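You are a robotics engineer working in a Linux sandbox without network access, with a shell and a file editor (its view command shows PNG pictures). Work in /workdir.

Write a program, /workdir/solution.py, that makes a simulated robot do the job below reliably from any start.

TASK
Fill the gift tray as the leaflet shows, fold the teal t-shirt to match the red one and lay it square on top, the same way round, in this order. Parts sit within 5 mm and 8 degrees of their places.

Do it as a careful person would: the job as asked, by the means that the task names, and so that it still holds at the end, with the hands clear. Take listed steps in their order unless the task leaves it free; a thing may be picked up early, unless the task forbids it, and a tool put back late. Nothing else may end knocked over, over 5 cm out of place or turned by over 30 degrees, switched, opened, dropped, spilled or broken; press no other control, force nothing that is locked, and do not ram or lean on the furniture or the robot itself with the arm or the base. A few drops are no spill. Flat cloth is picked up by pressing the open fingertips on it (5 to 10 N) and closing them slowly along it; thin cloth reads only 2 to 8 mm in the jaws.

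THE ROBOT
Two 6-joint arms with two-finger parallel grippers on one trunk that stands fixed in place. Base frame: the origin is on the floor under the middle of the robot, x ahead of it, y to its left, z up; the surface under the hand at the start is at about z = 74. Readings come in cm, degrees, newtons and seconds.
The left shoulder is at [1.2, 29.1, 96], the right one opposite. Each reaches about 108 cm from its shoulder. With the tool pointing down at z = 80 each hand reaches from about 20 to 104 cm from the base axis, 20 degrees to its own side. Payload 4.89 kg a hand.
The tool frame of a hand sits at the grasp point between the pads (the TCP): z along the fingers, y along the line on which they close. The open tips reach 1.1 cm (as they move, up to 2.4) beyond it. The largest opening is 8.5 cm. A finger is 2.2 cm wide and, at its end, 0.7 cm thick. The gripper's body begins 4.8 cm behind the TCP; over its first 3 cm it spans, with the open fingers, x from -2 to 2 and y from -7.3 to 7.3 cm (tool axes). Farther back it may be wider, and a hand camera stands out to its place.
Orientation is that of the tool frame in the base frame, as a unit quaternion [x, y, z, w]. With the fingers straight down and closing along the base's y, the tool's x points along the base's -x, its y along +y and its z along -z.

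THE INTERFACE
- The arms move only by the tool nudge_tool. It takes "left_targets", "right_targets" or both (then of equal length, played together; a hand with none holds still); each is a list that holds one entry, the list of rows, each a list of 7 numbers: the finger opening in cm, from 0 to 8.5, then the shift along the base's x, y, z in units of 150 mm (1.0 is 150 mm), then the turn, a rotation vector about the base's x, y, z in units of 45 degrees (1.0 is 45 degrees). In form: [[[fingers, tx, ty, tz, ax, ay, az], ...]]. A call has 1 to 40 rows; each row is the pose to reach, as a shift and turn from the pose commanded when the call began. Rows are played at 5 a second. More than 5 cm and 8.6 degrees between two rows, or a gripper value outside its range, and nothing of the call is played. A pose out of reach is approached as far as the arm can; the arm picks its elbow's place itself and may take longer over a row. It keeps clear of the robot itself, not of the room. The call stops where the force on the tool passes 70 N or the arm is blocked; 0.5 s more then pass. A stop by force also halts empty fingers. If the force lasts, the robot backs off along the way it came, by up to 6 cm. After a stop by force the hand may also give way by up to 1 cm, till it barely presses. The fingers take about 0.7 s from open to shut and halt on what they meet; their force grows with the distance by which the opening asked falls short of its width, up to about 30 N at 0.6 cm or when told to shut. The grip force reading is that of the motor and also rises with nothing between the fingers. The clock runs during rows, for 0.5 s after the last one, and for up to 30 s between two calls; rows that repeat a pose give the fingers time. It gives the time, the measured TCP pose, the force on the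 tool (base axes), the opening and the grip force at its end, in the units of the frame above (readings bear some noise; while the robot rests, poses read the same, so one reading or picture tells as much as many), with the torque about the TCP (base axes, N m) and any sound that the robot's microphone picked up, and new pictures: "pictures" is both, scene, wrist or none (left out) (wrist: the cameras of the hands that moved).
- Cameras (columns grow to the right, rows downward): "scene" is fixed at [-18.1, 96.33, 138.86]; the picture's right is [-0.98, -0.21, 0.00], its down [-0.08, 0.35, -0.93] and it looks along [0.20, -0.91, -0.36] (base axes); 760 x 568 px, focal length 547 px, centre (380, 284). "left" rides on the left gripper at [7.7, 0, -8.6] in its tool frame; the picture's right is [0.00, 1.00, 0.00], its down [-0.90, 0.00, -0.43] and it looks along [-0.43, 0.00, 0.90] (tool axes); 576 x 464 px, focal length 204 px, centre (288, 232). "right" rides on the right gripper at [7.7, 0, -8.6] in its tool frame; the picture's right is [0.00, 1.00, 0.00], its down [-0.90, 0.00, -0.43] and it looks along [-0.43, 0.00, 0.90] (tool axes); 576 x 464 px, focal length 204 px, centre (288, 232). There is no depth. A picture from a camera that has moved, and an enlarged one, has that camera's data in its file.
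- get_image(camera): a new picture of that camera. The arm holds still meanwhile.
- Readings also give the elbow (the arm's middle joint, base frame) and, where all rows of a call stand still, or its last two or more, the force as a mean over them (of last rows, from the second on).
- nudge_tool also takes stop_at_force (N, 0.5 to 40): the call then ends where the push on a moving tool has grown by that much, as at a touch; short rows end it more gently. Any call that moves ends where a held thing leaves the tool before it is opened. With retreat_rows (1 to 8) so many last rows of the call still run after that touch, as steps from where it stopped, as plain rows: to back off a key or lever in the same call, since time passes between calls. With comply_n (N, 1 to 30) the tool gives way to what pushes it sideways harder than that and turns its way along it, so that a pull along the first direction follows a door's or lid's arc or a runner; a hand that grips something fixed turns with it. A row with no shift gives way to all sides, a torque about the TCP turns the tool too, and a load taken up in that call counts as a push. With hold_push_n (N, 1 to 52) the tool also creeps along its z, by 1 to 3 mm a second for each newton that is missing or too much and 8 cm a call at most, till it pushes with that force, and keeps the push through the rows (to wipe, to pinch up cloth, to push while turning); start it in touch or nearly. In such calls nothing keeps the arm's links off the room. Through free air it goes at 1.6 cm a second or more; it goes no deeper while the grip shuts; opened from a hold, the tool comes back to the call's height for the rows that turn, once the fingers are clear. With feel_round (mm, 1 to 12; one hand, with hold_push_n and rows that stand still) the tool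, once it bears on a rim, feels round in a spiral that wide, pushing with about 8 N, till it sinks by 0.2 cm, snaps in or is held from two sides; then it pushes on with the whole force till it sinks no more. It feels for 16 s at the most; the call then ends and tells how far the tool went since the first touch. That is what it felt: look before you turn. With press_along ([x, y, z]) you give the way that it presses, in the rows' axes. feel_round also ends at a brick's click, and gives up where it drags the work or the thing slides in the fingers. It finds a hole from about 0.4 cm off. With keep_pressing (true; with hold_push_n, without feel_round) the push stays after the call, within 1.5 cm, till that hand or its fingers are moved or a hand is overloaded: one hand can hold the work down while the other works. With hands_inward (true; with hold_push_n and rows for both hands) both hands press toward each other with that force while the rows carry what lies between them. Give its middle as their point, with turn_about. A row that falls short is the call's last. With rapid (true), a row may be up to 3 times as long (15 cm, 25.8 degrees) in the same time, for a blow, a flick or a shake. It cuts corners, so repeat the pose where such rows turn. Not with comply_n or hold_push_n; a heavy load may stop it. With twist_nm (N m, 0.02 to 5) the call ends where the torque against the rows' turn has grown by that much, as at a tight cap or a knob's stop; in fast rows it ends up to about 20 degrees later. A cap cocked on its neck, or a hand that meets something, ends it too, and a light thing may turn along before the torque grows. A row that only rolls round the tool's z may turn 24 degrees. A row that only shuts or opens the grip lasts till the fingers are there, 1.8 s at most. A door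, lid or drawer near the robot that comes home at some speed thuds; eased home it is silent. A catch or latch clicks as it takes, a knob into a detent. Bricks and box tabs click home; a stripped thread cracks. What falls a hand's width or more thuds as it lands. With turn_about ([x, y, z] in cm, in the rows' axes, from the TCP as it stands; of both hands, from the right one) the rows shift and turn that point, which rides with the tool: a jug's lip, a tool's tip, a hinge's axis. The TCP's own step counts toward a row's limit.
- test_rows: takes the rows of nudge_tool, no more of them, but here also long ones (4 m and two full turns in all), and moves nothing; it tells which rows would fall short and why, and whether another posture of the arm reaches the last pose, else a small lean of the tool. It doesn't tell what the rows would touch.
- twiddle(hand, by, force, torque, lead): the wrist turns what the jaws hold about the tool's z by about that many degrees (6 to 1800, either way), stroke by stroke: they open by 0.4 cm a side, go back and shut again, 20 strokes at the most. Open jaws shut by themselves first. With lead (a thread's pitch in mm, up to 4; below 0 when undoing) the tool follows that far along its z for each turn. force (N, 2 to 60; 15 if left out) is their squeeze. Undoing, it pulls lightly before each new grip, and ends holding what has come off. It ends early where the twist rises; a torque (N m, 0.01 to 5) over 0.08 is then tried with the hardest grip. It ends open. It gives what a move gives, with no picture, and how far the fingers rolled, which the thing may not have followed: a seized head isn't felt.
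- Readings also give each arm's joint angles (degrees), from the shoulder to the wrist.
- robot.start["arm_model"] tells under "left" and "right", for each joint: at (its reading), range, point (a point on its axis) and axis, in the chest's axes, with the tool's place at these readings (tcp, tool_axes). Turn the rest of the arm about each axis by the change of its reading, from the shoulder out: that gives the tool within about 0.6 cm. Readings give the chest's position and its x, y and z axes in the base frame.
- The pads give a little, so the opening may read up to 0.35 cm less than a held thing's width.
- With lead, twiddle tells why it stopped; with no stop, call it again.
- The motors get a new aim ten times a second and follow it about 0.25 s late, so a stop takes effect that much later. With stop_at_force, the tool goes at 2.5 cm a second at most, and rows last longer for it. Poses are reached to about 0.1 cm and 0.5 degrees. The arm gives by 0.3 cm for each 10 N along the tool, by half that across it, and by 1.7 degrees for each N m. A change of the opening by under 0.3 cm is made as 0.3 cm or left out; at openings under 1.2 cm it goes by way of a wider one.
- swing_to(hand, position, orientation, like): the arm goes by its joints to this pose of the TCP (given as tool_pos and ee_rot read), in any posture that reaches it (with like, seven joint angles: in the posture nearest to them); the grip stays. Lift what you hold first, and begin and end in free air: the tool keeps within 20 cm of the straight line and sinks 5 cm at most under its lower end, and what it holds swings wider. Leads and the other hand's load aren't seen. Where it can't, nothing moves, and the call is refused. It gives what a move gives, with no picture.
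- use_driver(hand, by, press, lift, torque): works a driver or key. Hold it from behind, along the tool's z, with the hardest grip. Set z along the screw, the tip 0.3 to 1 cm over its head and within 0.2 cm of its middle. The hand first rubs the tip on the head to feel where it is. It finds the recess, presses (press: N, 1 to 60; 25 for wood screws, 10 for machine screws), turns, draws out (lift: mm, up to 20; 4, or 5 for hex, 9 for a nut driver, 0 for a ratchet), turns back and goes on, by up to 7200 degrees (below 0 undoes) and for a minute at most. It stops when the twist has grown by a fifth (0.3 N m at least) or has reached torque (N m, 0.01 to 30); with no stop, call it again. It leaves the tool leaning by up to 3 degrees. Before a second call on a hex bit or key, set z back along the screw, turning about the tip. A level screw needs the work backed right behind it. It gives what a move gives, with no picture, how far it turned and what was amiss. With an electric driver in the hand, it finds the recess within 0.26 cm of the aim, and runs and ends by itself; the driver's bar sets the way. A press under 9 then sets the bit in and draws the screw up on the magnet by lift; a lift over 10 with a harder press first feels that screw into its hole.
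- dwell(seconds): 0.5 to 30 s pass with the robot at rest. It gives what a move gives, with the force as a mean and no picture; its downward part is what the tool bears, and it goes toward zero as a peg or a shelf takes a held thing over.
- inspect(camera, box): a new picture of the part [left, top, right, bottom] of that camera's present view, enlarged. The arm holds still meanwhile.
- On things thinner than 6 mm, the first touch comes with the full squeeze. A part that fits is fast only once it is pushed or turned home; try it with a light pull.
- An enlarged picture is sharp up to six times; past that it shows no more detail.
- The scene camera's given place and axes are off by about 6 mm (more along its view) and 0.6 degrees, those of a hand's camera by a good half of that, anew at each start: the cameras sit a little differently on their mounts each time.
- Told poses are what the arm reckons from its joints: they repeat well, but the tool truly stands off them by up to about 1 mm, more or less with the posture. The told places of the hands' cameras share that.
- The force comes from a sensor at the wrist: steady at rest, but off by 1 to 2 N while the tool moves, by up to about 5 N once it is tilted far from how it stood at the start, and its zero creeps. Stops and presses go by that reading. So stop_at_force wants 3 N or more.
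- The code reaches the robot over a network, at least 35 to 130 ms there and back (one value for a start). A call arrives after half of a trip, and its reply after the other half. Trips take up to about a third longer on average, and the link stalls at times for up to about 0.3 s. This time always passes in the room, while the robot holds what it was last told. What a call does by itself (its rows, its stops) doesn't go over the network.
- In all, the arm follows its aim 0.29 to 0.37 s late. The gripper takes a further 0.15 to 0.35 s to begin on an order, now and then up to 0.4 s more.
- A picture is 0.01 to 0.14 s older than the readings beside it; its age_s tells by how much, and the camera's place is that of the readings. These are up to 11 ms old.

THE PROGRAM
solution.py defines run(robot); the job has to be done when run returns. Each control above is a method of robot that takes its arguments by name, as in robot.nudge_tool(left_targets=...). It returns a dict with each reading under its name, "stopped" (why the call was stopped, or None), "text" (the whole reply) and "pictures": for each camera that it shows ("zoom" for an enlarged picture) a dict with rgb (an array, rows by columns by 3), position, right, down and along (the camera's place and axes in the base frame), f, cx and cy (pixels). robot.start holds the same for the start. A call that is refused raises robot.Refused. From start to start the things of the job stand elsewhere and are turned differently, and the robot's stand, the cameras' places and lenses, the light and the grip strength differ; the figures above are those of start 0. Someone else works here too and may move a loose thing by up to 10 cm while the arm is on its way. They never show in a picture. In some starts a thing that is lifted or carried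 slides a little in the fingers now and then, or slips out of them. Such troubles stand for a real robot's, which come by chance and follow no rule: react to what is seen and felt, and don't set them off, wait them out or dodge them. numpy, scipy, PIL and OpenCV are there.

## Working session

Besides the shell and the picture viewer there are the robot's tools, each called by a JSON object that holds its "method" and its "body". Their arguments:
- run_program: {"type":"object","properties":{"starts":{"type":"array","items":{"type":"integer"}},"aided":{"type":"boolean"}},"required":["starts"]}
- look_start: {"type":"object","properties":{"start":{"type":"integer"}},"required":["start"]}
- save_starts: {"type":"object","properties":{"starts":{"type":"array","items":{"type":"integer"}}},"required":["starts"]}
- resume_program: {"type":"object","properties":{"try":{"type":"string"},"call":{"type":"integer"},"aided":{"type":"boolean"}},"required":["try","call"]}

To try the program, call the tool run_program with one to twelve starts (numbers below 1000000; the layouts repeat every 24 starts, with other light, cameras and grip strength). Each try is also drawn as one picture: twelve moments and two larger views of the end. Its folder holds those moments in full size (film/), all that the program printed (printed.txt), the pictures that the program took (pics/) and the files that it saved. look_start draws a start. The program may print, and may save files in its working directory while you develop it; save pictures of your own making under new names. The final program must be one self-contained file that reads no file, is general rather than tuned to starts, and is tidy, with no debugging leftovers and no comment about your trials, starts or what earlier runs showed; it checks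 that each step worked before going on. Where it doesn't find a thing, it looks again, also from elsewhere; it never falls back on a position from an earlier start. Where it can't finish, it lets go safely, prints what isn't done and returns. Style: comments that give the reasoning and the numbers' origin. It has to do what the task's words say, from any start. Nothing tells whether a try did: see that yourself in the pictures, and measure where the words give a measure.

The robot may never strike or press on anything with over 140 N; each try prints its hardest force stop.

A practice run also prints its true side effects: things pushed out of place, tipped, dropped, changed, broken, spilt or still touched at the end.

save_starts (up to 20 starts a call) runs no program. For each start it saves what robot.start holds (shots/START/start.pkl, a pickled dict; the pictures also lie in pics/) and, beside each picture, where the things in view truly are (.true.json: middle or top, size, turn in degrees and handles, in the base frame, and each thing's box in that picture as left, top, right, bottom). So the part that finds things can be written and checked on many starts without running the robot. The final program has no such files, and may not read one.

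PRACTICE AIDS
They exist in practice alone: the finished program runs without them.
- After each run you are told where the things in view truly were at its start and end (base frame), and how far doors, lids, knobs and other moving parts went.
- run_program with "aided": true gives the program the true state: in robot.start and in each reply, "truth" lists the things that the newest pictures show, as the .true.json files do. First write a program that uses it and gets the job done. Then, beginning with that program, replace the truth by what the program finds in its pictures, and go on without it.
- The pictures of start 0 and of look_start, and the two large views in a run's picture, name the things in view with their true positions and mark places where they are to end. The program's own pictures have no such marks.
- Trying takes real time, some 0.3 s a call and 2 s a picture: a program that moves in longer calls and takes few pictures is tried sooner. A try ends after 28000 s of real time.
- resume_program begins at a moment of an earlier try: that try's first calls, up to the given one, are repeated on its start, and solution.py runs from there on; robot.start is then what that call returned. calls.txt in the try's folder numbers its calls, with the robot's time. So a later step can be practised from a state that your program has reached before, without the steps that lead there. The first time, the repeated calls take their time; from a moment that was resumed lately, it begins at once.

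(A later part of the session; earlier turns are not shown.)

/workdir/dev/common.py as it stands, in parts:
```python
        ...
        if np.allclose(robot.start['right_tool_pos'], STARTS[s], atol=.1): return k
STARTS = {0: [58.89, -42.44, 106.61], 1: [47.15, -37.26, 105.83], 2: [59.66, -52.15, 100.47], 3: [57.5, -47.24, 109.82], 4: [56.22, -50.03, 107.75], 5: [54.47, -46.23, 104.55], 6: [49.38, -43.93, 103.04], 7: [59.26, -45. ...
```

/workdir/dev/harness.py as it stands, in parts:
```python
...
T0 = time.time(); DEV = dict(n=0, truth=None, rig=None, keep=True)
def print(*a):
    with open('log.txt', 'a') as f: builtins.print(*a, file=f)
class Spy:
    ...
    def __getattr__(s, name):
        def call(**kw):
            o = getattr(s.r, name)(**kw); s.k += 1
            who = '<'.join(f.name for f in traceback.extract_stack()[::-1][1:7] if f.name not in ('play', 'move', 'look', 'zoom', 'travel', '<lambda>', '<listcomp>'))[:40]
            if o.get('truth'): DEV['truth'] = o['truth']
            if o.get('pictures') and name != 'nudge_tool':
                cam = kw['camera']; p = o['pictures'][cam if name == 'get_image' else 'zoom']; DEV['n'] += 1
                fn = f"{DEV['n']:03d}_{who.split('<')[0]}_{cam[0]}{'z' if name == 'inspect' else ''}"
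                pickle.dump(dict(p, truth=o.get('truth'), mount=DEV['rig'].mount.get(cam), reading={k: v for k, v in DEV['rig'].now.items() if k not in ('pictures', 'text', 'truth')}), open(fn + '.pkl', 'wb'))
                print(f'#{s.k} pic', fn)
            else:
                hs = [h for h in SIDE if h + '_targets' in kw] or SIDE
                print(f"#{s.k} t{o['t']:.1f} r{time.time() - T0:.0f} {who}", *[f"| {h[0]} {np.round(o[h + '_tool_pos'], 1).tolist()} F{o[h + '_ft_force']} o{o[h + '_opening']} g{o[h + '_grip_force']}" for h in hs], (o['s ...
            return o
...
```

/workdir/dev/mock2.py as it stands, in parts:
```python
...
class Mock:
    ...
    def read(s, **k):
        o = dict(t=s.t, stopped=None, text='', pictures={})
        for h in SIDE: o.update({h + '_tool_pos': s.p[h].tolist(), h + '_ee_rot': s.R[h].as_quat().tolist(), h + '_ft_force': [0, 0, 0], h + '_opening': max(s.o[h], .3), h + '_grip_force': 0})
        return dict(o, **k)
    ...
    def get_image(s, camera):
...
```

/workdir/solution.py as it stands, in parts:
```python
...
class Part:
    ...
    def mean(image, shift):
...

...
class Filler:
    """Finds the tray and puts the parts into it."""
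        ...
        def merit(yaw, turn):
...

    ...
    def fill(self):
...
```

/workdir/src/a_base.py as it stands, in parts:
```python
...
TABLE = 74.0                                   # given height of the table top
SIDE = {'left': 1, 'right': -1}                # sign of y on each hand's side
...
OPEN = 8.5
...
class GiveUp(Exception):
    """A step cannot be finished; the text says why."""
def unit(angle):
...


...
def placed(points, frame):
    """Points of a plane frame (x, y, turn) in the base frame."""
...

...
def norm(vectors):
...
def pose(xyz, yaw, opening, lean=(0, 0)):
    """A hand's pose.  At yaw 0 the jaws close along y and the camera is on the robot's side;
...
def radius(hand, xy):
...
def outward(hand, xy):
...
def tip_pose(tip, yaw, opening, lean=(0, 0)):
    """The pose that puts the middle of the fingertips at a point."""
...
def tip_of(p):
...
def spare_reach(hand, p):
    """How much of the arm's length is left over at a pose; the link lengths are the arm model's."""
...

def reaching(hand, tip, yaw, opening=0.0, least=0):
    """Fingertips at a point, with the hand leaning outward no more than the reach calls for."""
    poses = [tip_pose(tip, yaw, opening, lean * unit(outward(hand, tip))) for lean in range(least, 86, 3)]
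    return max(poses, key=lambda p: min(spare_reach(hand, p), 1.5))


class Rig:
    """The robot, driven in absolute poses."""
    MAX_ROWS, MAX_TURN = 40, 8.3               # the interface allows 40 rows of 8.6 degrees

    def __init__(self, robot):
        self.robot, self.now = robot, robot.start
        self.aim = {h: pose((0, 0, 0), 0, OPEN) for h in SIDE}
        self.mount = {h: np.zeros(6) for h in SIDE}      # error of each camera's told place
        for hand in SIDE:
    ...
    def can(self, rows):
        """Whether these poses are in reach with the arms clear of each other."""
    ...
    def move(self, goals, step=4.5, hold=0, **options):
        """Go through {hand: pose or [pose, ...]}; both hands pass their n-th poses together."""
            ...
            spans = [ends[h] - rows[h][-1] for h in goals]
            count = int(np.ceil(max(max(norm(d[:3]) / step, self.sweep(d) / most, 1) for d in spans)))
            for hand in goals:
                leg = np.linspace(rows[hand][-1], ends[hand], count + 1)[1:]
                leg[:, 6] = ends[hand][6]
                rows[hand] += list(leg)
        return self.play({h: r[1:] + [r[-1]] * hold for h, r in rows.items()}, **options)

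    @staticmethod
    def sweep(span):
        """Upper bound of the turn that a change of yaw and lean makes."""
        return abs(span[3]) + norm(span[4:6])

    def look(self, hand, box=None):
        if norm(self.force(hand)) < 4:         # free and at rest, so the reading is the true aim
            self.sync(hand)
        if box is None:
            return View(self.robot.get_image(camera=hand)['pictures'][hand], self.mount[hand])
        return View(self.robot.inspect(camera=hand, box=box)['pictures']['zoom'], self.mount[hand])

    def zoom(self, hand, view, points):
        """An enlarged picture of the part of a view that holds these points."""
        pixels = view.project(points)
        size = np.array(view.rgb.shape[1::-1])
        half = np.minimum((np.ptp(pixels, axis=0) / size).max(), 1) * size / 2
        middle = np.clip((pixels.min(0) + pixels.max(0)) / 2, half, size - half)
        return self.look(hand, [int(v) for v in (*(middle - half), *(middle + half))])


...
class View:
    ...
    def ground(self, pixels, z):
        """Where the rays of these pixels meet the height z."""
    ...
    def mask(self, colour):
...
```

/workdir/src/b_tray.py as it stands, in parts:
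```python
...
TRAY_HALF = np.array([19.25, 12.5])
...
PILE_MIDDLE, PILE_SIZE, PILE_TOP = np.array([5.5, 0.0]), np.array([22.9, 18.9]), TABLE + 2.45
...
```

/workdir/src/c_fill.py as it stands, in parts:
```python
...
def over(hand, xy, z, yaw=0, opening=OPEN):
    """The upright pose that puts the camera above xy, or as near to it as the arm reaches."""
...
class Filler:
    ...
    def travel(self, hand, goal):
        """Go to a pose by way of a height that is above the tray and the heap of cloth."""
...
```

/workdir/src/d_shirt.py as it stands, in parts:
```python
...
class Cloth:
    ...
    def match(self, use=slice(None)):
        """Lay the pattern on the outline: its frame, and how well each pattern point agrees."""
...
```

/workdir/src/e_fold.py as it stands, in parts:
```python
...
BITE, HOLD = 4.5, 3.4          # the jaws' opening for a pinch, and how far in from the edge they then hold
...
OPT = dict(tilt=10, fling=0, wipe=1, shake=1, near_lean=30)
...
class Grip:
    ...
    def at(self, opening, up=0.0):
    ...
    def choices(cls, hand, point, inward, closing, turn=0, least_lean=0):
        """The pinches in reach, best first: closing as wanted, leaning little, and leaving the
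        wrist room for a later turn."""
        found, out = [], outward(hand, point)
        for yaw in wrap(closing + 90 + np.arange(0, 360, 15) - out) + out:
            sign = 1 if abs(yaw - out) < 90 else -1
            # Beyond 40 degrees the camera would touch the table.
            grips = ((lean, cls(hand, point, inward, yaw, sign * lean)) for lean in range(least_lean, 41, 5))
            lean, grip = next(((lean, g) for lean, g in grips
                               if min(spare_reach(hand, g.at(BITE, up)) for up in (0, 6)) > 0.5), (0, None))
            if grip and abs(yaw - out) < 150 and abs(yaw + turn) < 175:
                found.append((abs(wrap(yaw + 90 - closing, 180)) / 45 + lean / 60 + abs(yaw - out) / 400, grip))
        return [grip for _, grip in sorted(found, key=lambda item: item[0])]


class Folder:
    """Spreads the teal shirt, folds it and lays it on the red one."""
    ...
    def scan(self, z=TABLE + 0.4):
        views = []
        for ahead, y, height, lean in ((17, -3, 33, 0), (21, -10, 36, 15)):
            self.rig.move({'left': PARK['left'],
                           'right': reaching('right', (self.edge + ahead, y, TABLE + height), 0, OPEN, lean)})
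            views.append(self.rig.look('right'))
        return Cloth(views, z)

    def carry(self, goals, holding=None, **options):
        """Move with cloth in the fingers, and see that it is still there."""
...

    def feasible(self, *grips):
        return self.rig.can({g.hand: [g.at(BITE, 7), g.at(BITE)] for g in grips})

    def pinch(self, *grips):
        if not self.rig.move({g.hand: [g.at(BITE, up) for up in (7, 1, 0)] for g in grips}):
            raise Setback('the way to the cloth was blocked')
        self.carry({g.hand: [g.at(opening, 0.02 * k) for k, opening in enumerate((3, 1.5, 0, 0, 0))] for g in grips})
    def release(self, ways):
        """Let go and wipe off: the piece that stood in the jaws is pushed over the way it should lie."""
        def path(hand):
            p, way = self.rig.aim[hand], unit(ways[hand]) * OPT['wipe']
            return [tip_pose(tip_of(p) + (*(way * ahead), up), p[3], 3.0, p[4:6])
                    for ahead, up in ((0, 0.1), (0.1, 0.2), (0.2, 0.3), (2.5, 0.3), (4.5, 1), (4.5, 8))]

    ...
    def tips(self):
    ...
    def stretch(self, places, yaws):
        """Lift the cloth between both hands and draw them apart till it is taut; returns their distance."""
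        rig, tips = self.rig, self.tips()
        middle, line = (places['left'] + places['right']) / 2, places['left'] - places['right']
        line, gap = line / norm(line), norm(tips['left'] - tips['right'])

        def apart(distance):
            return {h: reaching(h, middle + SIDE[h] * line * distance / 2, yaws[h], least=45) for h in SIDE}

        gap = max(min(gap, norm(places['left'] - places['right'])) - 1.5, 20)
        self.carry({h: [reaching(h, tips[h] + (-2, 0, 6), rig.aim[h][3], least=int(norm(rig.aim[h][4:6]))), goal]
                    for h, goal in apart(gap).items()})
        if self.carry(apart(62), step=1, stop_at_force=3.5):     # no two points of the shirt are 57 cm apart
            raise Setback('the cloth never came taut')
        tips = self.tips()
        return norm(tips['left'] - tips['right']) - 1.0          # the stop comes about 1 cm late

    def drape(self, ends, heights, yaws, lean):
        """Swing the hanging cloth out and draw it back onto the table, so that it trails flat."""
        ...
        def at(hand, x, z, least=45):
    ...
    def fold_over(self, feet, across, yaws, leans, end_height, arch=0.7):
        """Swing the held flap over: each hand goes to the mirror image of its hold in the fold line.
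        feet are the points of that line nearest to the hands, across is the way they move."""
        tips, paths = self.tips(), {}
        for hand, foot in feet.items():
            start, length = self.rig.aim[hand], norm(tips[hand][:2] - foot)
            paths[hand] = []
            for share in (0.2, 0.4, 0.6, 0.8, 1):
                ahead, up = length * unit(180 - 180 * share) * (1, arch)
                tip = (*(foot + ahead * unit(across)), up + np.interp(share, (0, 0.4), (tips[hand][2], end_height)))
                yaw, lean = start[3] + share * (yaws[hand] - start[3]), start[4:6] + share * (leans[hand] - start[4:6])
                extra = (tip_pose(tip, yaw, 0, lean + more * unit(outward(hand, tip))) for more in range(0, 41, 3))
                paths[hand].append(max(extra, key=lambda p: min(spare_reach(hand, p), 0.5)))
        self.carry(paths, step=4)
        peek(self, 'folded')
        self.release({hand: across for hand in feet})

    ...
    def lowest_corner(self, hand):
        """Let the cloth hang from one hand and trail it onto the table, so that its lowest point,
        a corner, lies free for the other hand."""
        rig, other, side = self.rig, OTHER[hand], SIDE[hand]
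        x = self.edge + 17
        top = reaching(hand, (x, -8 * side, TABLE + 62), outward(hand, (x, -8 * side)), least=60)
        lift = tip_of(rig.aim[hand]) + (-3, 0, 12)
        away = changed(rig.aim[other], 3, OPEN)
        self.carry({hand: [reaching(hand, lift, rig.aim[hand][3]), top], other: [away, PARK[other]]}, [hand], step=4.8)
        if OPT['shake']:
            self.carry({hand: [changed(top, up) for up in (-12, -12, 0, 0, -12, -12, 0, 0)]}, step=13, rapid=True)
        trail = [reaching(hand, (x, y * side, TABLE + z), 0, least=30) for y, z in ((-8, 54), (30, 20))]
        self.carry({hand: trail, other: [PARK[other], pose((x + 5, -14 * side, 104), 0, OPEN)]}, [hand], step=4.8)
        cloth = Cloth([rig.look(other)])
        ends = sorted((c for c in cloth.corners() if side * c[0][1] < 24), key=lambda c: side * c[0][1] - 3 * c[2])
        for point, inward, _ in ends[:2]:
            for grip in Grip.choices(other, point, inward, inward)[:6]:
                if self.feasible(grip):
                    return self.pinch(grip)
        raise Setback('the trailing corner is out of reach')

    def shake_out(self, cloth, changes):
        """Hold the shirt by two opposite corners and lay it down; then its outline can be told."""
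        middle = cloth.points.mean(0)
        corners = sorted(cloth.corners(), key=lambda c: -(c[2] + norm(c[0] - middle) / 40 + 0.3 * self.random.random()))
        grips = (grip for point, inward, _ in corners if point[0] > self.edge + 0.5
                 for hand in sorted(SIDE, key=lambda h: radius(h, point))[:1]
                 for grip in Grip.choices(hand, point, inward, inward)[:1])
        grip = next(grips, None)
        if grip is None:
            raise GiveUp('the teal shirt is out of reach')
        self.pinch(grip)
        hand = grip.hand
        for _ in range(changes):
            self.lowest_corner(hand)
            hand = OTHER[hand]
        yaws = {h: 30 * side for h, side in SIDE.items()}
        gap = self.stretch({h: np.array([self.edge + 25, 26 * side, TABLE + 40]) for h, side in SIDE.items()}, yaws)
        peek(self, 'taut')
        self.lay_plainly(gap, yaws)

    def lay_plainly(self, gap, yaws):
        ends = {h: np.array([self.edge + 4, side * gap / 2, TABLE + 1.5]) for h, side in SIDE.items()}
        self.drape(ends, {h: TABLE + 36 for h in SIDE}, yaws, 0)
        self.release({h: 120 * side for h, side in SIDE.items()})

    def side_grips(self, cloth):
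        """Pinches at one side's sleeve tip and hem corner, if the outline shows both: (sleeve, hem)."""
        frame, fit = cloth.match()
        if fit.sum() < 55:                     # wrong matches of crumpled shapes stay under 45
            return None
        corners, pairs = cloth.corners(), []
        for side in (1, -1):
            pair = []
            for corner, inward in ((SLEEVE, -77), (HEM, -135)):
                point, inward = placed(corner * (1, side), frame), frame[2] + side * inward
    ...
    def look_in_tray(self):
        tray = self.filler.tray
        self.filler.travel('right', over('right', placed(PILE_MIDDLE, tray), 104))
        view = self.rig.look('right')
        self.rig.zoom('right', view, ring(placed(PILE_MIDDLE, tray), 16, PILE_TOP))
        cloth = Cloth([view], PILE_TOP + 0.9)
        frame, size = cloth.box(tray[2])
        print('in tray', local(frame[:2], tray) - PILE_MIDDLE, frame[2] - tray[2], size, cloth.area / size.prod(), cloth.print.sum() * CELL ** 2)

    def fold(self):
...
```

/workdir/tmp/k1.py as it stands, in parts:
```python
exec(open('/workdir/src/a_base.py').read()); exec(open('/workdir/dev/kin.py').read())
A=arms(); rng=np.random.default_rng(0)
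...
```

```bash
cd /workdir; python3 - <<'E'
s=open('src/a_base.py').read()
old=s[s.index("def reaching("):s.index("class Rig:")]
s=s.replace(old,'''def reaching(hand, tip, yaw, opening=0.0, least=0, lean=(0, 0)):
    """Fingertips at a point, with the hand leaning farther outward only as the reach calls for."""
    poses = (tip_pose(tip, yaw, opening, lean + more * unit(outward(hand, tip)))
             for more in range(least, int(86 - norm(lean)), 2))
    return max(poses, key=lambda p: min(spare_reach(hand, p), 0.8))


''')
open('src/a_base.py','w').write(s)
s=open('src/e_fold.py').read()
s=s.replace("+ lean / 60 +","+ lean / 35 +")
s=s.replace('''        views = []
        for ahead''','''        views = []
        if norm(self.rig.aim['left'][:3] - self.rig.aim['right'][:3]) < 25:
            self.rig.move({hand: self.aside(hand, self.rig.aim[hand]) for hand in SIDE})
        for ahead''')
s=s.replace('''    def feasible(self, *grips):
        return self.rig.can({g.hand: [g.at(BITE, 7), g.at(BITE)] for g in grips})

    def pinch(self, *grips):
        if not self.rig.move({g.hand: [g.at(BITE, up) for up in (7, 1, 0)] for g in grips}):
''','''    @staticmethod
    def aside(hand, p):
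        return p + (0, 9 * SIDE[hand], 3, 0, 0, 0, 0)

    def approach(self, grips):
        """The way down to the cloth; hands that work close together come in from their own sides."""
        close = len(grips) == 2 and norm(grips[0].point - grips[1].point) < 25
        return {g.hand: [self.aside(g.hand, g.at(BITE, 7))] * close + [g.at(BITE, up) for up in (7, 1, 0)] for g in grips}

    def feasible(self, *grips):
        return self.rig.can(self.approach(grips))

    def pinch(self, *grips):
        if not self.rig.move(self.approach(grips)):
''')
s=s.replace("return [tip_pose(tip_of(p) + (*(way * ahead), up), p[3], 3.0, p[4:6])","return [reaching(hand, tip_of(p) + (*(way * ahead), up), p[3], 3.0, lean=p[4:6])")
s=s.replace('''                extra = (tip_pose(tip, yaw, 0, lean + more * unit(outward(hand, tip))) for more in range(0, 41, 3))
                paths[hand].append(max(extra, key=lambda p: min(spare_reach(hand, p), 0.5)))
''','''                paths[hand].append(reaching(hand, tip, yaw, lean=lean))
''')
s=s.replace("reaching(h, tips[h] + (-2, 0, 6), rig.aim[h][3], least=int(norm(rig.aim[h][4:6])))","reaching(h, tips[h] + (-2, 0, 6), rig.aim[h][3], lean=rig.aim[h][4:6])")
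s=s.replace("[reaching(hand, lift, rig.aim[hand][3]), top]","[reaching(hand, lift, rig.aim[hand][3], lean=rig.aim[hand][4:6]), top]")
s=s.replace('''        middle = cloth.points.mean(0)
        corners = sorted(cloth.corners(), key=lambda c: -(c[2] + norm(c[0] - middle) / 40 + 0.3 * self.random.random()))
''','''        def merit(corner):
            # Behind a heap the outline is only its top seen from aslant, so nearer tips are surer.
            point, _, likeness = corner
            far = max(min(radius(hand, point) for hand in SIDE) - 85, 0) / (8 if changes > 1 else 30)
            return likeness + norm(point - cloth.points.mean(0)) / 40 - far + 0.3 * self.random.random()

        corners = sorted(cloth.corners(), key=merit, reverse=True)
''')
open('src/e_fold.py','w').write(s)
E
python3 - <<'E'
import re
c=open('/workdir/dev/common.py').read()
open('/workdir/dev/tools.py','w').write('\n\n'+c[c.index('STARTS = {'):]+'''
def which(robot):
    return next((s for s, p in STARTS.items() if np.allclose(robot.start['right_tool_pos'], p, atol=.1)), None)
def peek(folder, name):
    rig = folder.rig
    if name == 'above' and OPT.get('watch', 1):
        rig.move({'left': pose((82, -12, 92), -90, OPEN, (5, -45))})
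    cams = dict(taut=['scene'], draped=['scene'], folded=[], hanging=['left', 'scene'], above=['left'], placed=['left']).get(name, [])
    DEV['tag'] = name
    for cam in cams: rig.robot.get_image(camera=cam)
    DEV['tag'] = None
_scan = Folder.scan
def scan(self, *a):
    c = _scan(self, *a); print('SCAN area', c.area, [(t['own_corners'], t['neck'], t['lies_open'], t['top_z']) for t in DEV['truth'] or [] if t['name'] == 'teal t-shirt'])
    return c
Folder.scan = scan
_sg = Folder.side_grips
def side_grips(self, cloth):
    if time.time() - T0 > OPT.get('limit', 2700): raise GiveUp('dev time limit')
    g = _sg(self, cloth); print('SIDE', cloth.match()[1].sum(), g and [(x.hand, x.point, x.yaw, x.lean) for x in g]); return g
Folder.side_grips = side_grips
''')
h=open('/workdir/dev/harness.py').read()
h=h.replace("{who.split('<')[0]}_","{DEV.get('tag') or who.split('<')[0]}_").replace("if o.get('pictures') and name != 'nudge_tool':","if name == 'test_rows': print(f'#{s.k} test', o['text'][:110])\n            elif o.get('pictures') and name != 'nudge_tool':").replace("'<listcomp>'))","'<listcomp>', 'carry', '<genexpr>'))")
open('/workdir/dev/harness.py','w').write(h)
E
cat > dev/p3.py <<'E'
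def run(robot):
    s = which(robot); OPT.update(tilt=(3, 10, 17)[s % 3], fling=s // 3 % 2, wipe=int(s < 8)); print('OPT', s, OPT)
    rig = Rig(robot); f = Filler(rig); f.fill(); print('FILLED', f.tray.tolist(), f.table_edge, rig.mount['right'].tolist())
    Folder(rig, f).fold()
E
cat > build.sh <<'E'
#!/bin/sh
cd /workdir; cat src/*.py dev/tools.py dev/$1.py dev/harness.py > solution.py; python3 -c "exec(open('solution.py').read())" && echo built
E
chmod +x build.sh; python3 dev/mock2.py 21 0 9 12 15 | grep -v "^near_fold\|^yellow\|^gap\|^strip\|^parcel\|^in tray"; python3 dev/mock2.py 9 fling=1 -v | grep -i "drape\|SHORT\|shake_out"; ./build.sh p3
```

```text
ENDED the teal shirt could not be spread out
== state 21 64.5 t 149
shake_out
   t6 ['shake_out', 'pinch', 'move'] rows 12 spare 5.1 near 50 cam 11 [ 86.1 -12.1  76. ]
   t43 ['drape', 'carry', 'move'] rows 4 spare 20.2 near 54 cam 42 [ 73.8  26.8 113.7] [ 73.8 -26.8 113.7]
   t44 ['drape', 'carry', 'move'] rows 5 spare 5.5 near 53 cam 20 [94.8 26.7 91.7] [ 94.8 -26.7  91.7]
   t46 ['drape', 'carry', 'move'] rows 7 spare 19.2 near 53 cam 13 [68.5 26.4 78. ] [ 68.5 -26.4  78. ]
builtTraceback (most recent call last):
  File "/workdir/dev/mock2.py", line 79, in <module>
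    for edge in (64.5, 59.7)[:1 if VERB else 2]: trial(st, edge)
                                                 ~~~~~^^^^^^^^^^
  File "/workdir/dev/mock2.py", line 72, in trial
    try: fo.fold()
         ~~~~~~~^^
  File "<string>", line 1240, in fold
  File "<string>", line 1143, in lay_out
  File "<string>", line 1085, in side_grips
  File "<string>", line 927, in feasible
  File "<string>", line 924, in approach
TypeError: can't multiply sequence by non-int of type 'numpy.bool'
Traceback (most recent call last):
  File "/workdir/dev/mock2.py", line 79, in <module>
    for edge in (64.5, 59.7)[:1 if VERB else 2]: trial(st, edge)
                                                 ~~~~~^^^^^^^^^^
  File "/workdir/dev/mock2.py", line 72, in trial
    try: fo.fold()
         ~~~~~~~^^
  File "<string>", line 1240, in fold
  File "<string>", line 1143, in lay_out
  File "<string>", line 1085, in side_grips
  File "<string>", line 927, in feasible
  File "<string>", line 924, in approach
TypeError: can't multiply sequence by non-int of type 'numpy.bool'
```

```bash
cd /workdir; sed -i 's/close = len(grips) == 2 and norm(grips\[0\].point - grips\[1\].point) < 25/close = int(len(grips) == 2 and norm(grips[0].point - grips[1].point) < 25)/' src/e_fold.py; python3 dev/mock2.py 21 0 9 12 15 | grep -v "^near_fold\|^yellow\|^gap\|^strip\|^parcel\|^in tray"; python3 dev/mock2.py 21 -v | head -30 | tail -12; wc -l src/*
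```

```text
ENDED the teal shirt could not be spread out
== state 21 64.5 t 149
   side left [ 93.2 -12.2] -1 [40.  -0.5] [ 64.  -25.7] 44 [0. 0.]
   t55 ['lay_by_side', 'pinch', 'move'] rows 17 spare 1.1 near 27 cam 4 [ 91.8 -13.4  76.2] [ 64.3 -26.1  76. ]
   t57 ['pinch', 'carry', 'move'] rows 5 spare 1.4 near 30 cam 4 [ 91.7 -12.2  76.5] [ 64.  -25.7  76.3]
  SHORT t127 ['look_in_tray', 'travel', 'move'] rows 17 spare -1.8 near 99 cam 23 [ 91.8 -61.8 104. ]
== state 21 59.7 t 127
   side left [68.6 18.7] -5 [ 0. -0.] [97.4  8.3] 10 [39.3  7.2]
   t55 ['lay_by_side', 'pinch', 'move'] rows 11 spare 1.2 near 29 cam 4 [68.7 19.7 76. ] [95.8  9.2 76.2]
   t57 ['pinch', 'carry', 'move'] rows 5 spare 1.5 near 29 cam 4 [68.6 18.7 76.3] [95.9  8.1 76.5]
  SHORT t127 ['look_in_tray', 'travel', 'move'] rows 18 spare -1.8 near 99 cam 23 [ 92.  -60.8 104. ]
== state 0 64.5 t 127
   side left [63.8 18.7] -4 [ 0. -0.] [92.3  8.1] -4 [29.9 -2.2]
  SHORT t126 ['look_in_tray', 'travel', 'move'] rows 17 spare -1.8 near 99 cam 23 [ 91.8 -61.8 104. ]
== state 0 59.7 t 126
   side left [95.  -8.6] -5 [34.8 -3.3] [ 67.9 -18. ] 40 [0. 0.]
  SHORT t126 ['look_in_tray', 'travel', 'move'] rows 18 spare -1.8 near 99 cam 23 [ 92.  -60.8 104. ]
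== state 9 64.5 t 126
   side left [89.9 -8.3] 10 [24.6  4.3] [ 63.1 -17.9] 40 [0. 0.]
  SHORT t127 ['look_in_tray', 'travel', 'move'] rows 17 spare -1.8 near 99 cam 23 [ 91.8 -61.8 104. ]
== state 9 59.7 t 127
   side left [91.5 -6.3] 18 [28.5  9.4] [ 68.2 -20.4] 48 [0. 0.]
  SHORT t127 ['look_in_tray', 'travel', 'move'] rows 18 spare -1.8 near 99 cam 23 [ 92.  -60.8 104. ]
== state 12 64.5 t 127
   side left [86.4 -6.2] 33 [20.8 13.8] [ 63.4 -20.4] 48 [0. 0.]
  SHORT t127 ['look_in_tray', 'travel', 'move'] rows 17 spare -1.8 near 99 cam 23 [ 91.8 -61.8 104. ]
== state 12 59.7 t 127
   side right [96.4 -6.9] 66 [10.1 22.9] [84.7 20.1] -84 [ 0. -0.]
  SHORT t126 ['look_in_tray', 'travel', 'move'] rows 18 spare -1.8 near 99 cam 21 [ 92.  -60.8 104. ]
== state 15 64.5 t 126
   side right [91.5 -7.2] 81 [ 2.3 14.8] [79.9 20.1] -84 [ 0. -0.]
  SHORT t126 ['look_in_tray', 'travel', 'move'] rows 17 spare -1.8 near 99 cam 22 [ 91.8 -61.8 104. ]
== state 15 59.7 t 126
   t47 ['lay_plainly', 'release', 'move'] rows 7 spare 28.3 near 53 cam 13 [66.2 30.3 85.9] [ 66.2 -30.3  85.9]
   t50 ['lay_out', 'scan', 'move'] rows 9 spare 1.2 near 42 cam 23 [ 66.  36. 106.] [ 81.4  -3.  108.2]
   t51 ['lay_out', 'scan', 'move'] rows 2 spare 3.0 near 46 cam 41 [ 66.  36. 106.] [ 85.2 -10.1 111.1]
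shake_out
   t54 ['shake_out', 'pinch', 'move'] rows 12 spare 7.3 near 51 cam 11 [ 68.6 -26.6  76. ]
   t55 ['pinch', 'carry', 'move'] rows 5 spare 26.8 near 68 cam 11 [ 69.7 -24.7  76.3]
   t60 ['lowest_corner', 'carry', 'move'] rows 18 spare 6.0 near 43 cam 15 [ 66.  36. 106.] [ 79.7   6.8 137.2]
   t62 ['lowest_corner', 'carry', 'move'] rows 8 spare 6.0 near 38 cam 49 [ 79.7   6.8 137.2]
   t66 ['lowest_corner', 'carry', 'move'] rows 18 spare 0.8 near 37 cam 26 [ 86.5  14.  104. ] [ 80.3 -30.2  96.1]
   t68 ['lowest_corner', 'pinch', 'move'] rows 9 spare 2.3 near 36 cam 11 [81.6  3.4 76. ]
   t70 ['pinch', 'carry', 'move'] rows 5 spare 6.8 near 37 cam 11 [81.4  1.1 76.3]
   t73 ['stretch', 'carry', 'move'] rows 12 spare 7.5 near 35 cam 14 [ 87.8  18.3 115.7] [ 87.8 -18.3 115.7]
  277 src/a_base.py
  210 src/b_tray.py
  219 src/c_fill.py
  134 src/d_shirt.py
  403 src/e_fold.py
 1243 total
```

```bash
cd /workdir; python3 - <<'E'
s=open('src/e_fold.py').read()
old=s[s.index("    def lay_plainly("):s.index("    def side_grips(")]
s=s.replace(old,'''    def lay_plainly(self, gap, yaws):
        """Lay the cloth down from two holds, with its farthest tip where both arms reach it."""
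        ends = {h: np.array([self.edge + 8, side * gap / 2, TABLE + 4]) for h, side in SIDE.items()}
        self.drape(ends, {h: TABLE + 36 for h in SIDE}, yaws, 25)
        views = [self.rig.look(hand) for hand in SIDE]
        seen = np.vstack([view.ground(np.argwhere(view.mask('teal'))[:, ::-1], TABLE + 0.4) for view in views])
        seen = seen[(abs(seen - (self.edge + 25, 0)) < 30).all(1)]
        far = seen[np.argsort(seen[:, 0])[-40:]].mean(0) if len(seen) else np.zeros(2)
        print('far tip', far)
        shift = np.clip(-far[1], max(self.filler.tray[1] + TRAY_HALF[1] + 11 + gap / 2, -8), 8)
        self.carry({h: reaching(h, ends[h] + (-5, shift, -2.5), yaws[h] or 20 * side) for h, side in SIDE.items()}, step=3)
        self.release({h: 110 * side for h, side in SIDE.items()})

''')
s=s.replace("yaws = {h: 30 * side for h, side in SIDE.items()}","yaws = {h: 0 for h in SIDE}")
s=s.replace("        self.filler.travel('right', over('right', placed(PILE_MIDDLE, tray), 104))\n","        self.rig.move({'right': over('right', placed(PILE_MIDDLE, tray) - (2, 0), 103)})\n")
open('src/e_fold.py','w').write(s)
E
python3 dev/mock2.py 9 15 | grep -v "^near_fold\|^yellow\|^gap\|^strip\|^parcel\|^in tray"; ./build.sh p3
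```

```text
far tip [102.7 -27.8]
   side left [95.  -8.6] -5 [34.8 -3.3] [ 67.9 -18. ] 40 [0. 0.]
  SHORT t127 ['fold', 'look_in_tray', 'move'] rows 15 spare -1.4 near 99 cam 23 [ 91.9 -61.2 103. ]
== state 9 64.5 t 127
far tip [102.7 -27.8]
   side left [89.9 -8.3] 10 [24.6  4.3] [ 63.1 -17.9] 40 [0. 0.]
  SHORT t127 ['fold', 'look_in_tray', 'move'] rows 14 spare -1.4 near 99 cam 24 [ 91.7 -62.2 103. ]
== state 9 59.7 t 127
far tip [106.4 -24.1]
   side right [96.4 -6.9] 66 [10.1 22.9] [84.7 20.1] -84 [ 0. -0.]
  SHORT t127 ['fold', 'look_in_tray', 'move'] rows 15 spare -1.4 near 99 cam 22 [ 91.9 -61.2 103. ]
== state 15 64.5 t 127
far tip [106.3 -24.1]
   side right [91.5 -7.2] 81 [ 2.3 14.8] [79.9 20.1] -84 [ 0. -0.]
  SHORT t127 ['fold', 'look_in_tray', 'move'] rows 14 spare -1.4 near 99 cam 23 [ 91.7 -62.2 103. ]
== state 15 59.7 t 127
built
```

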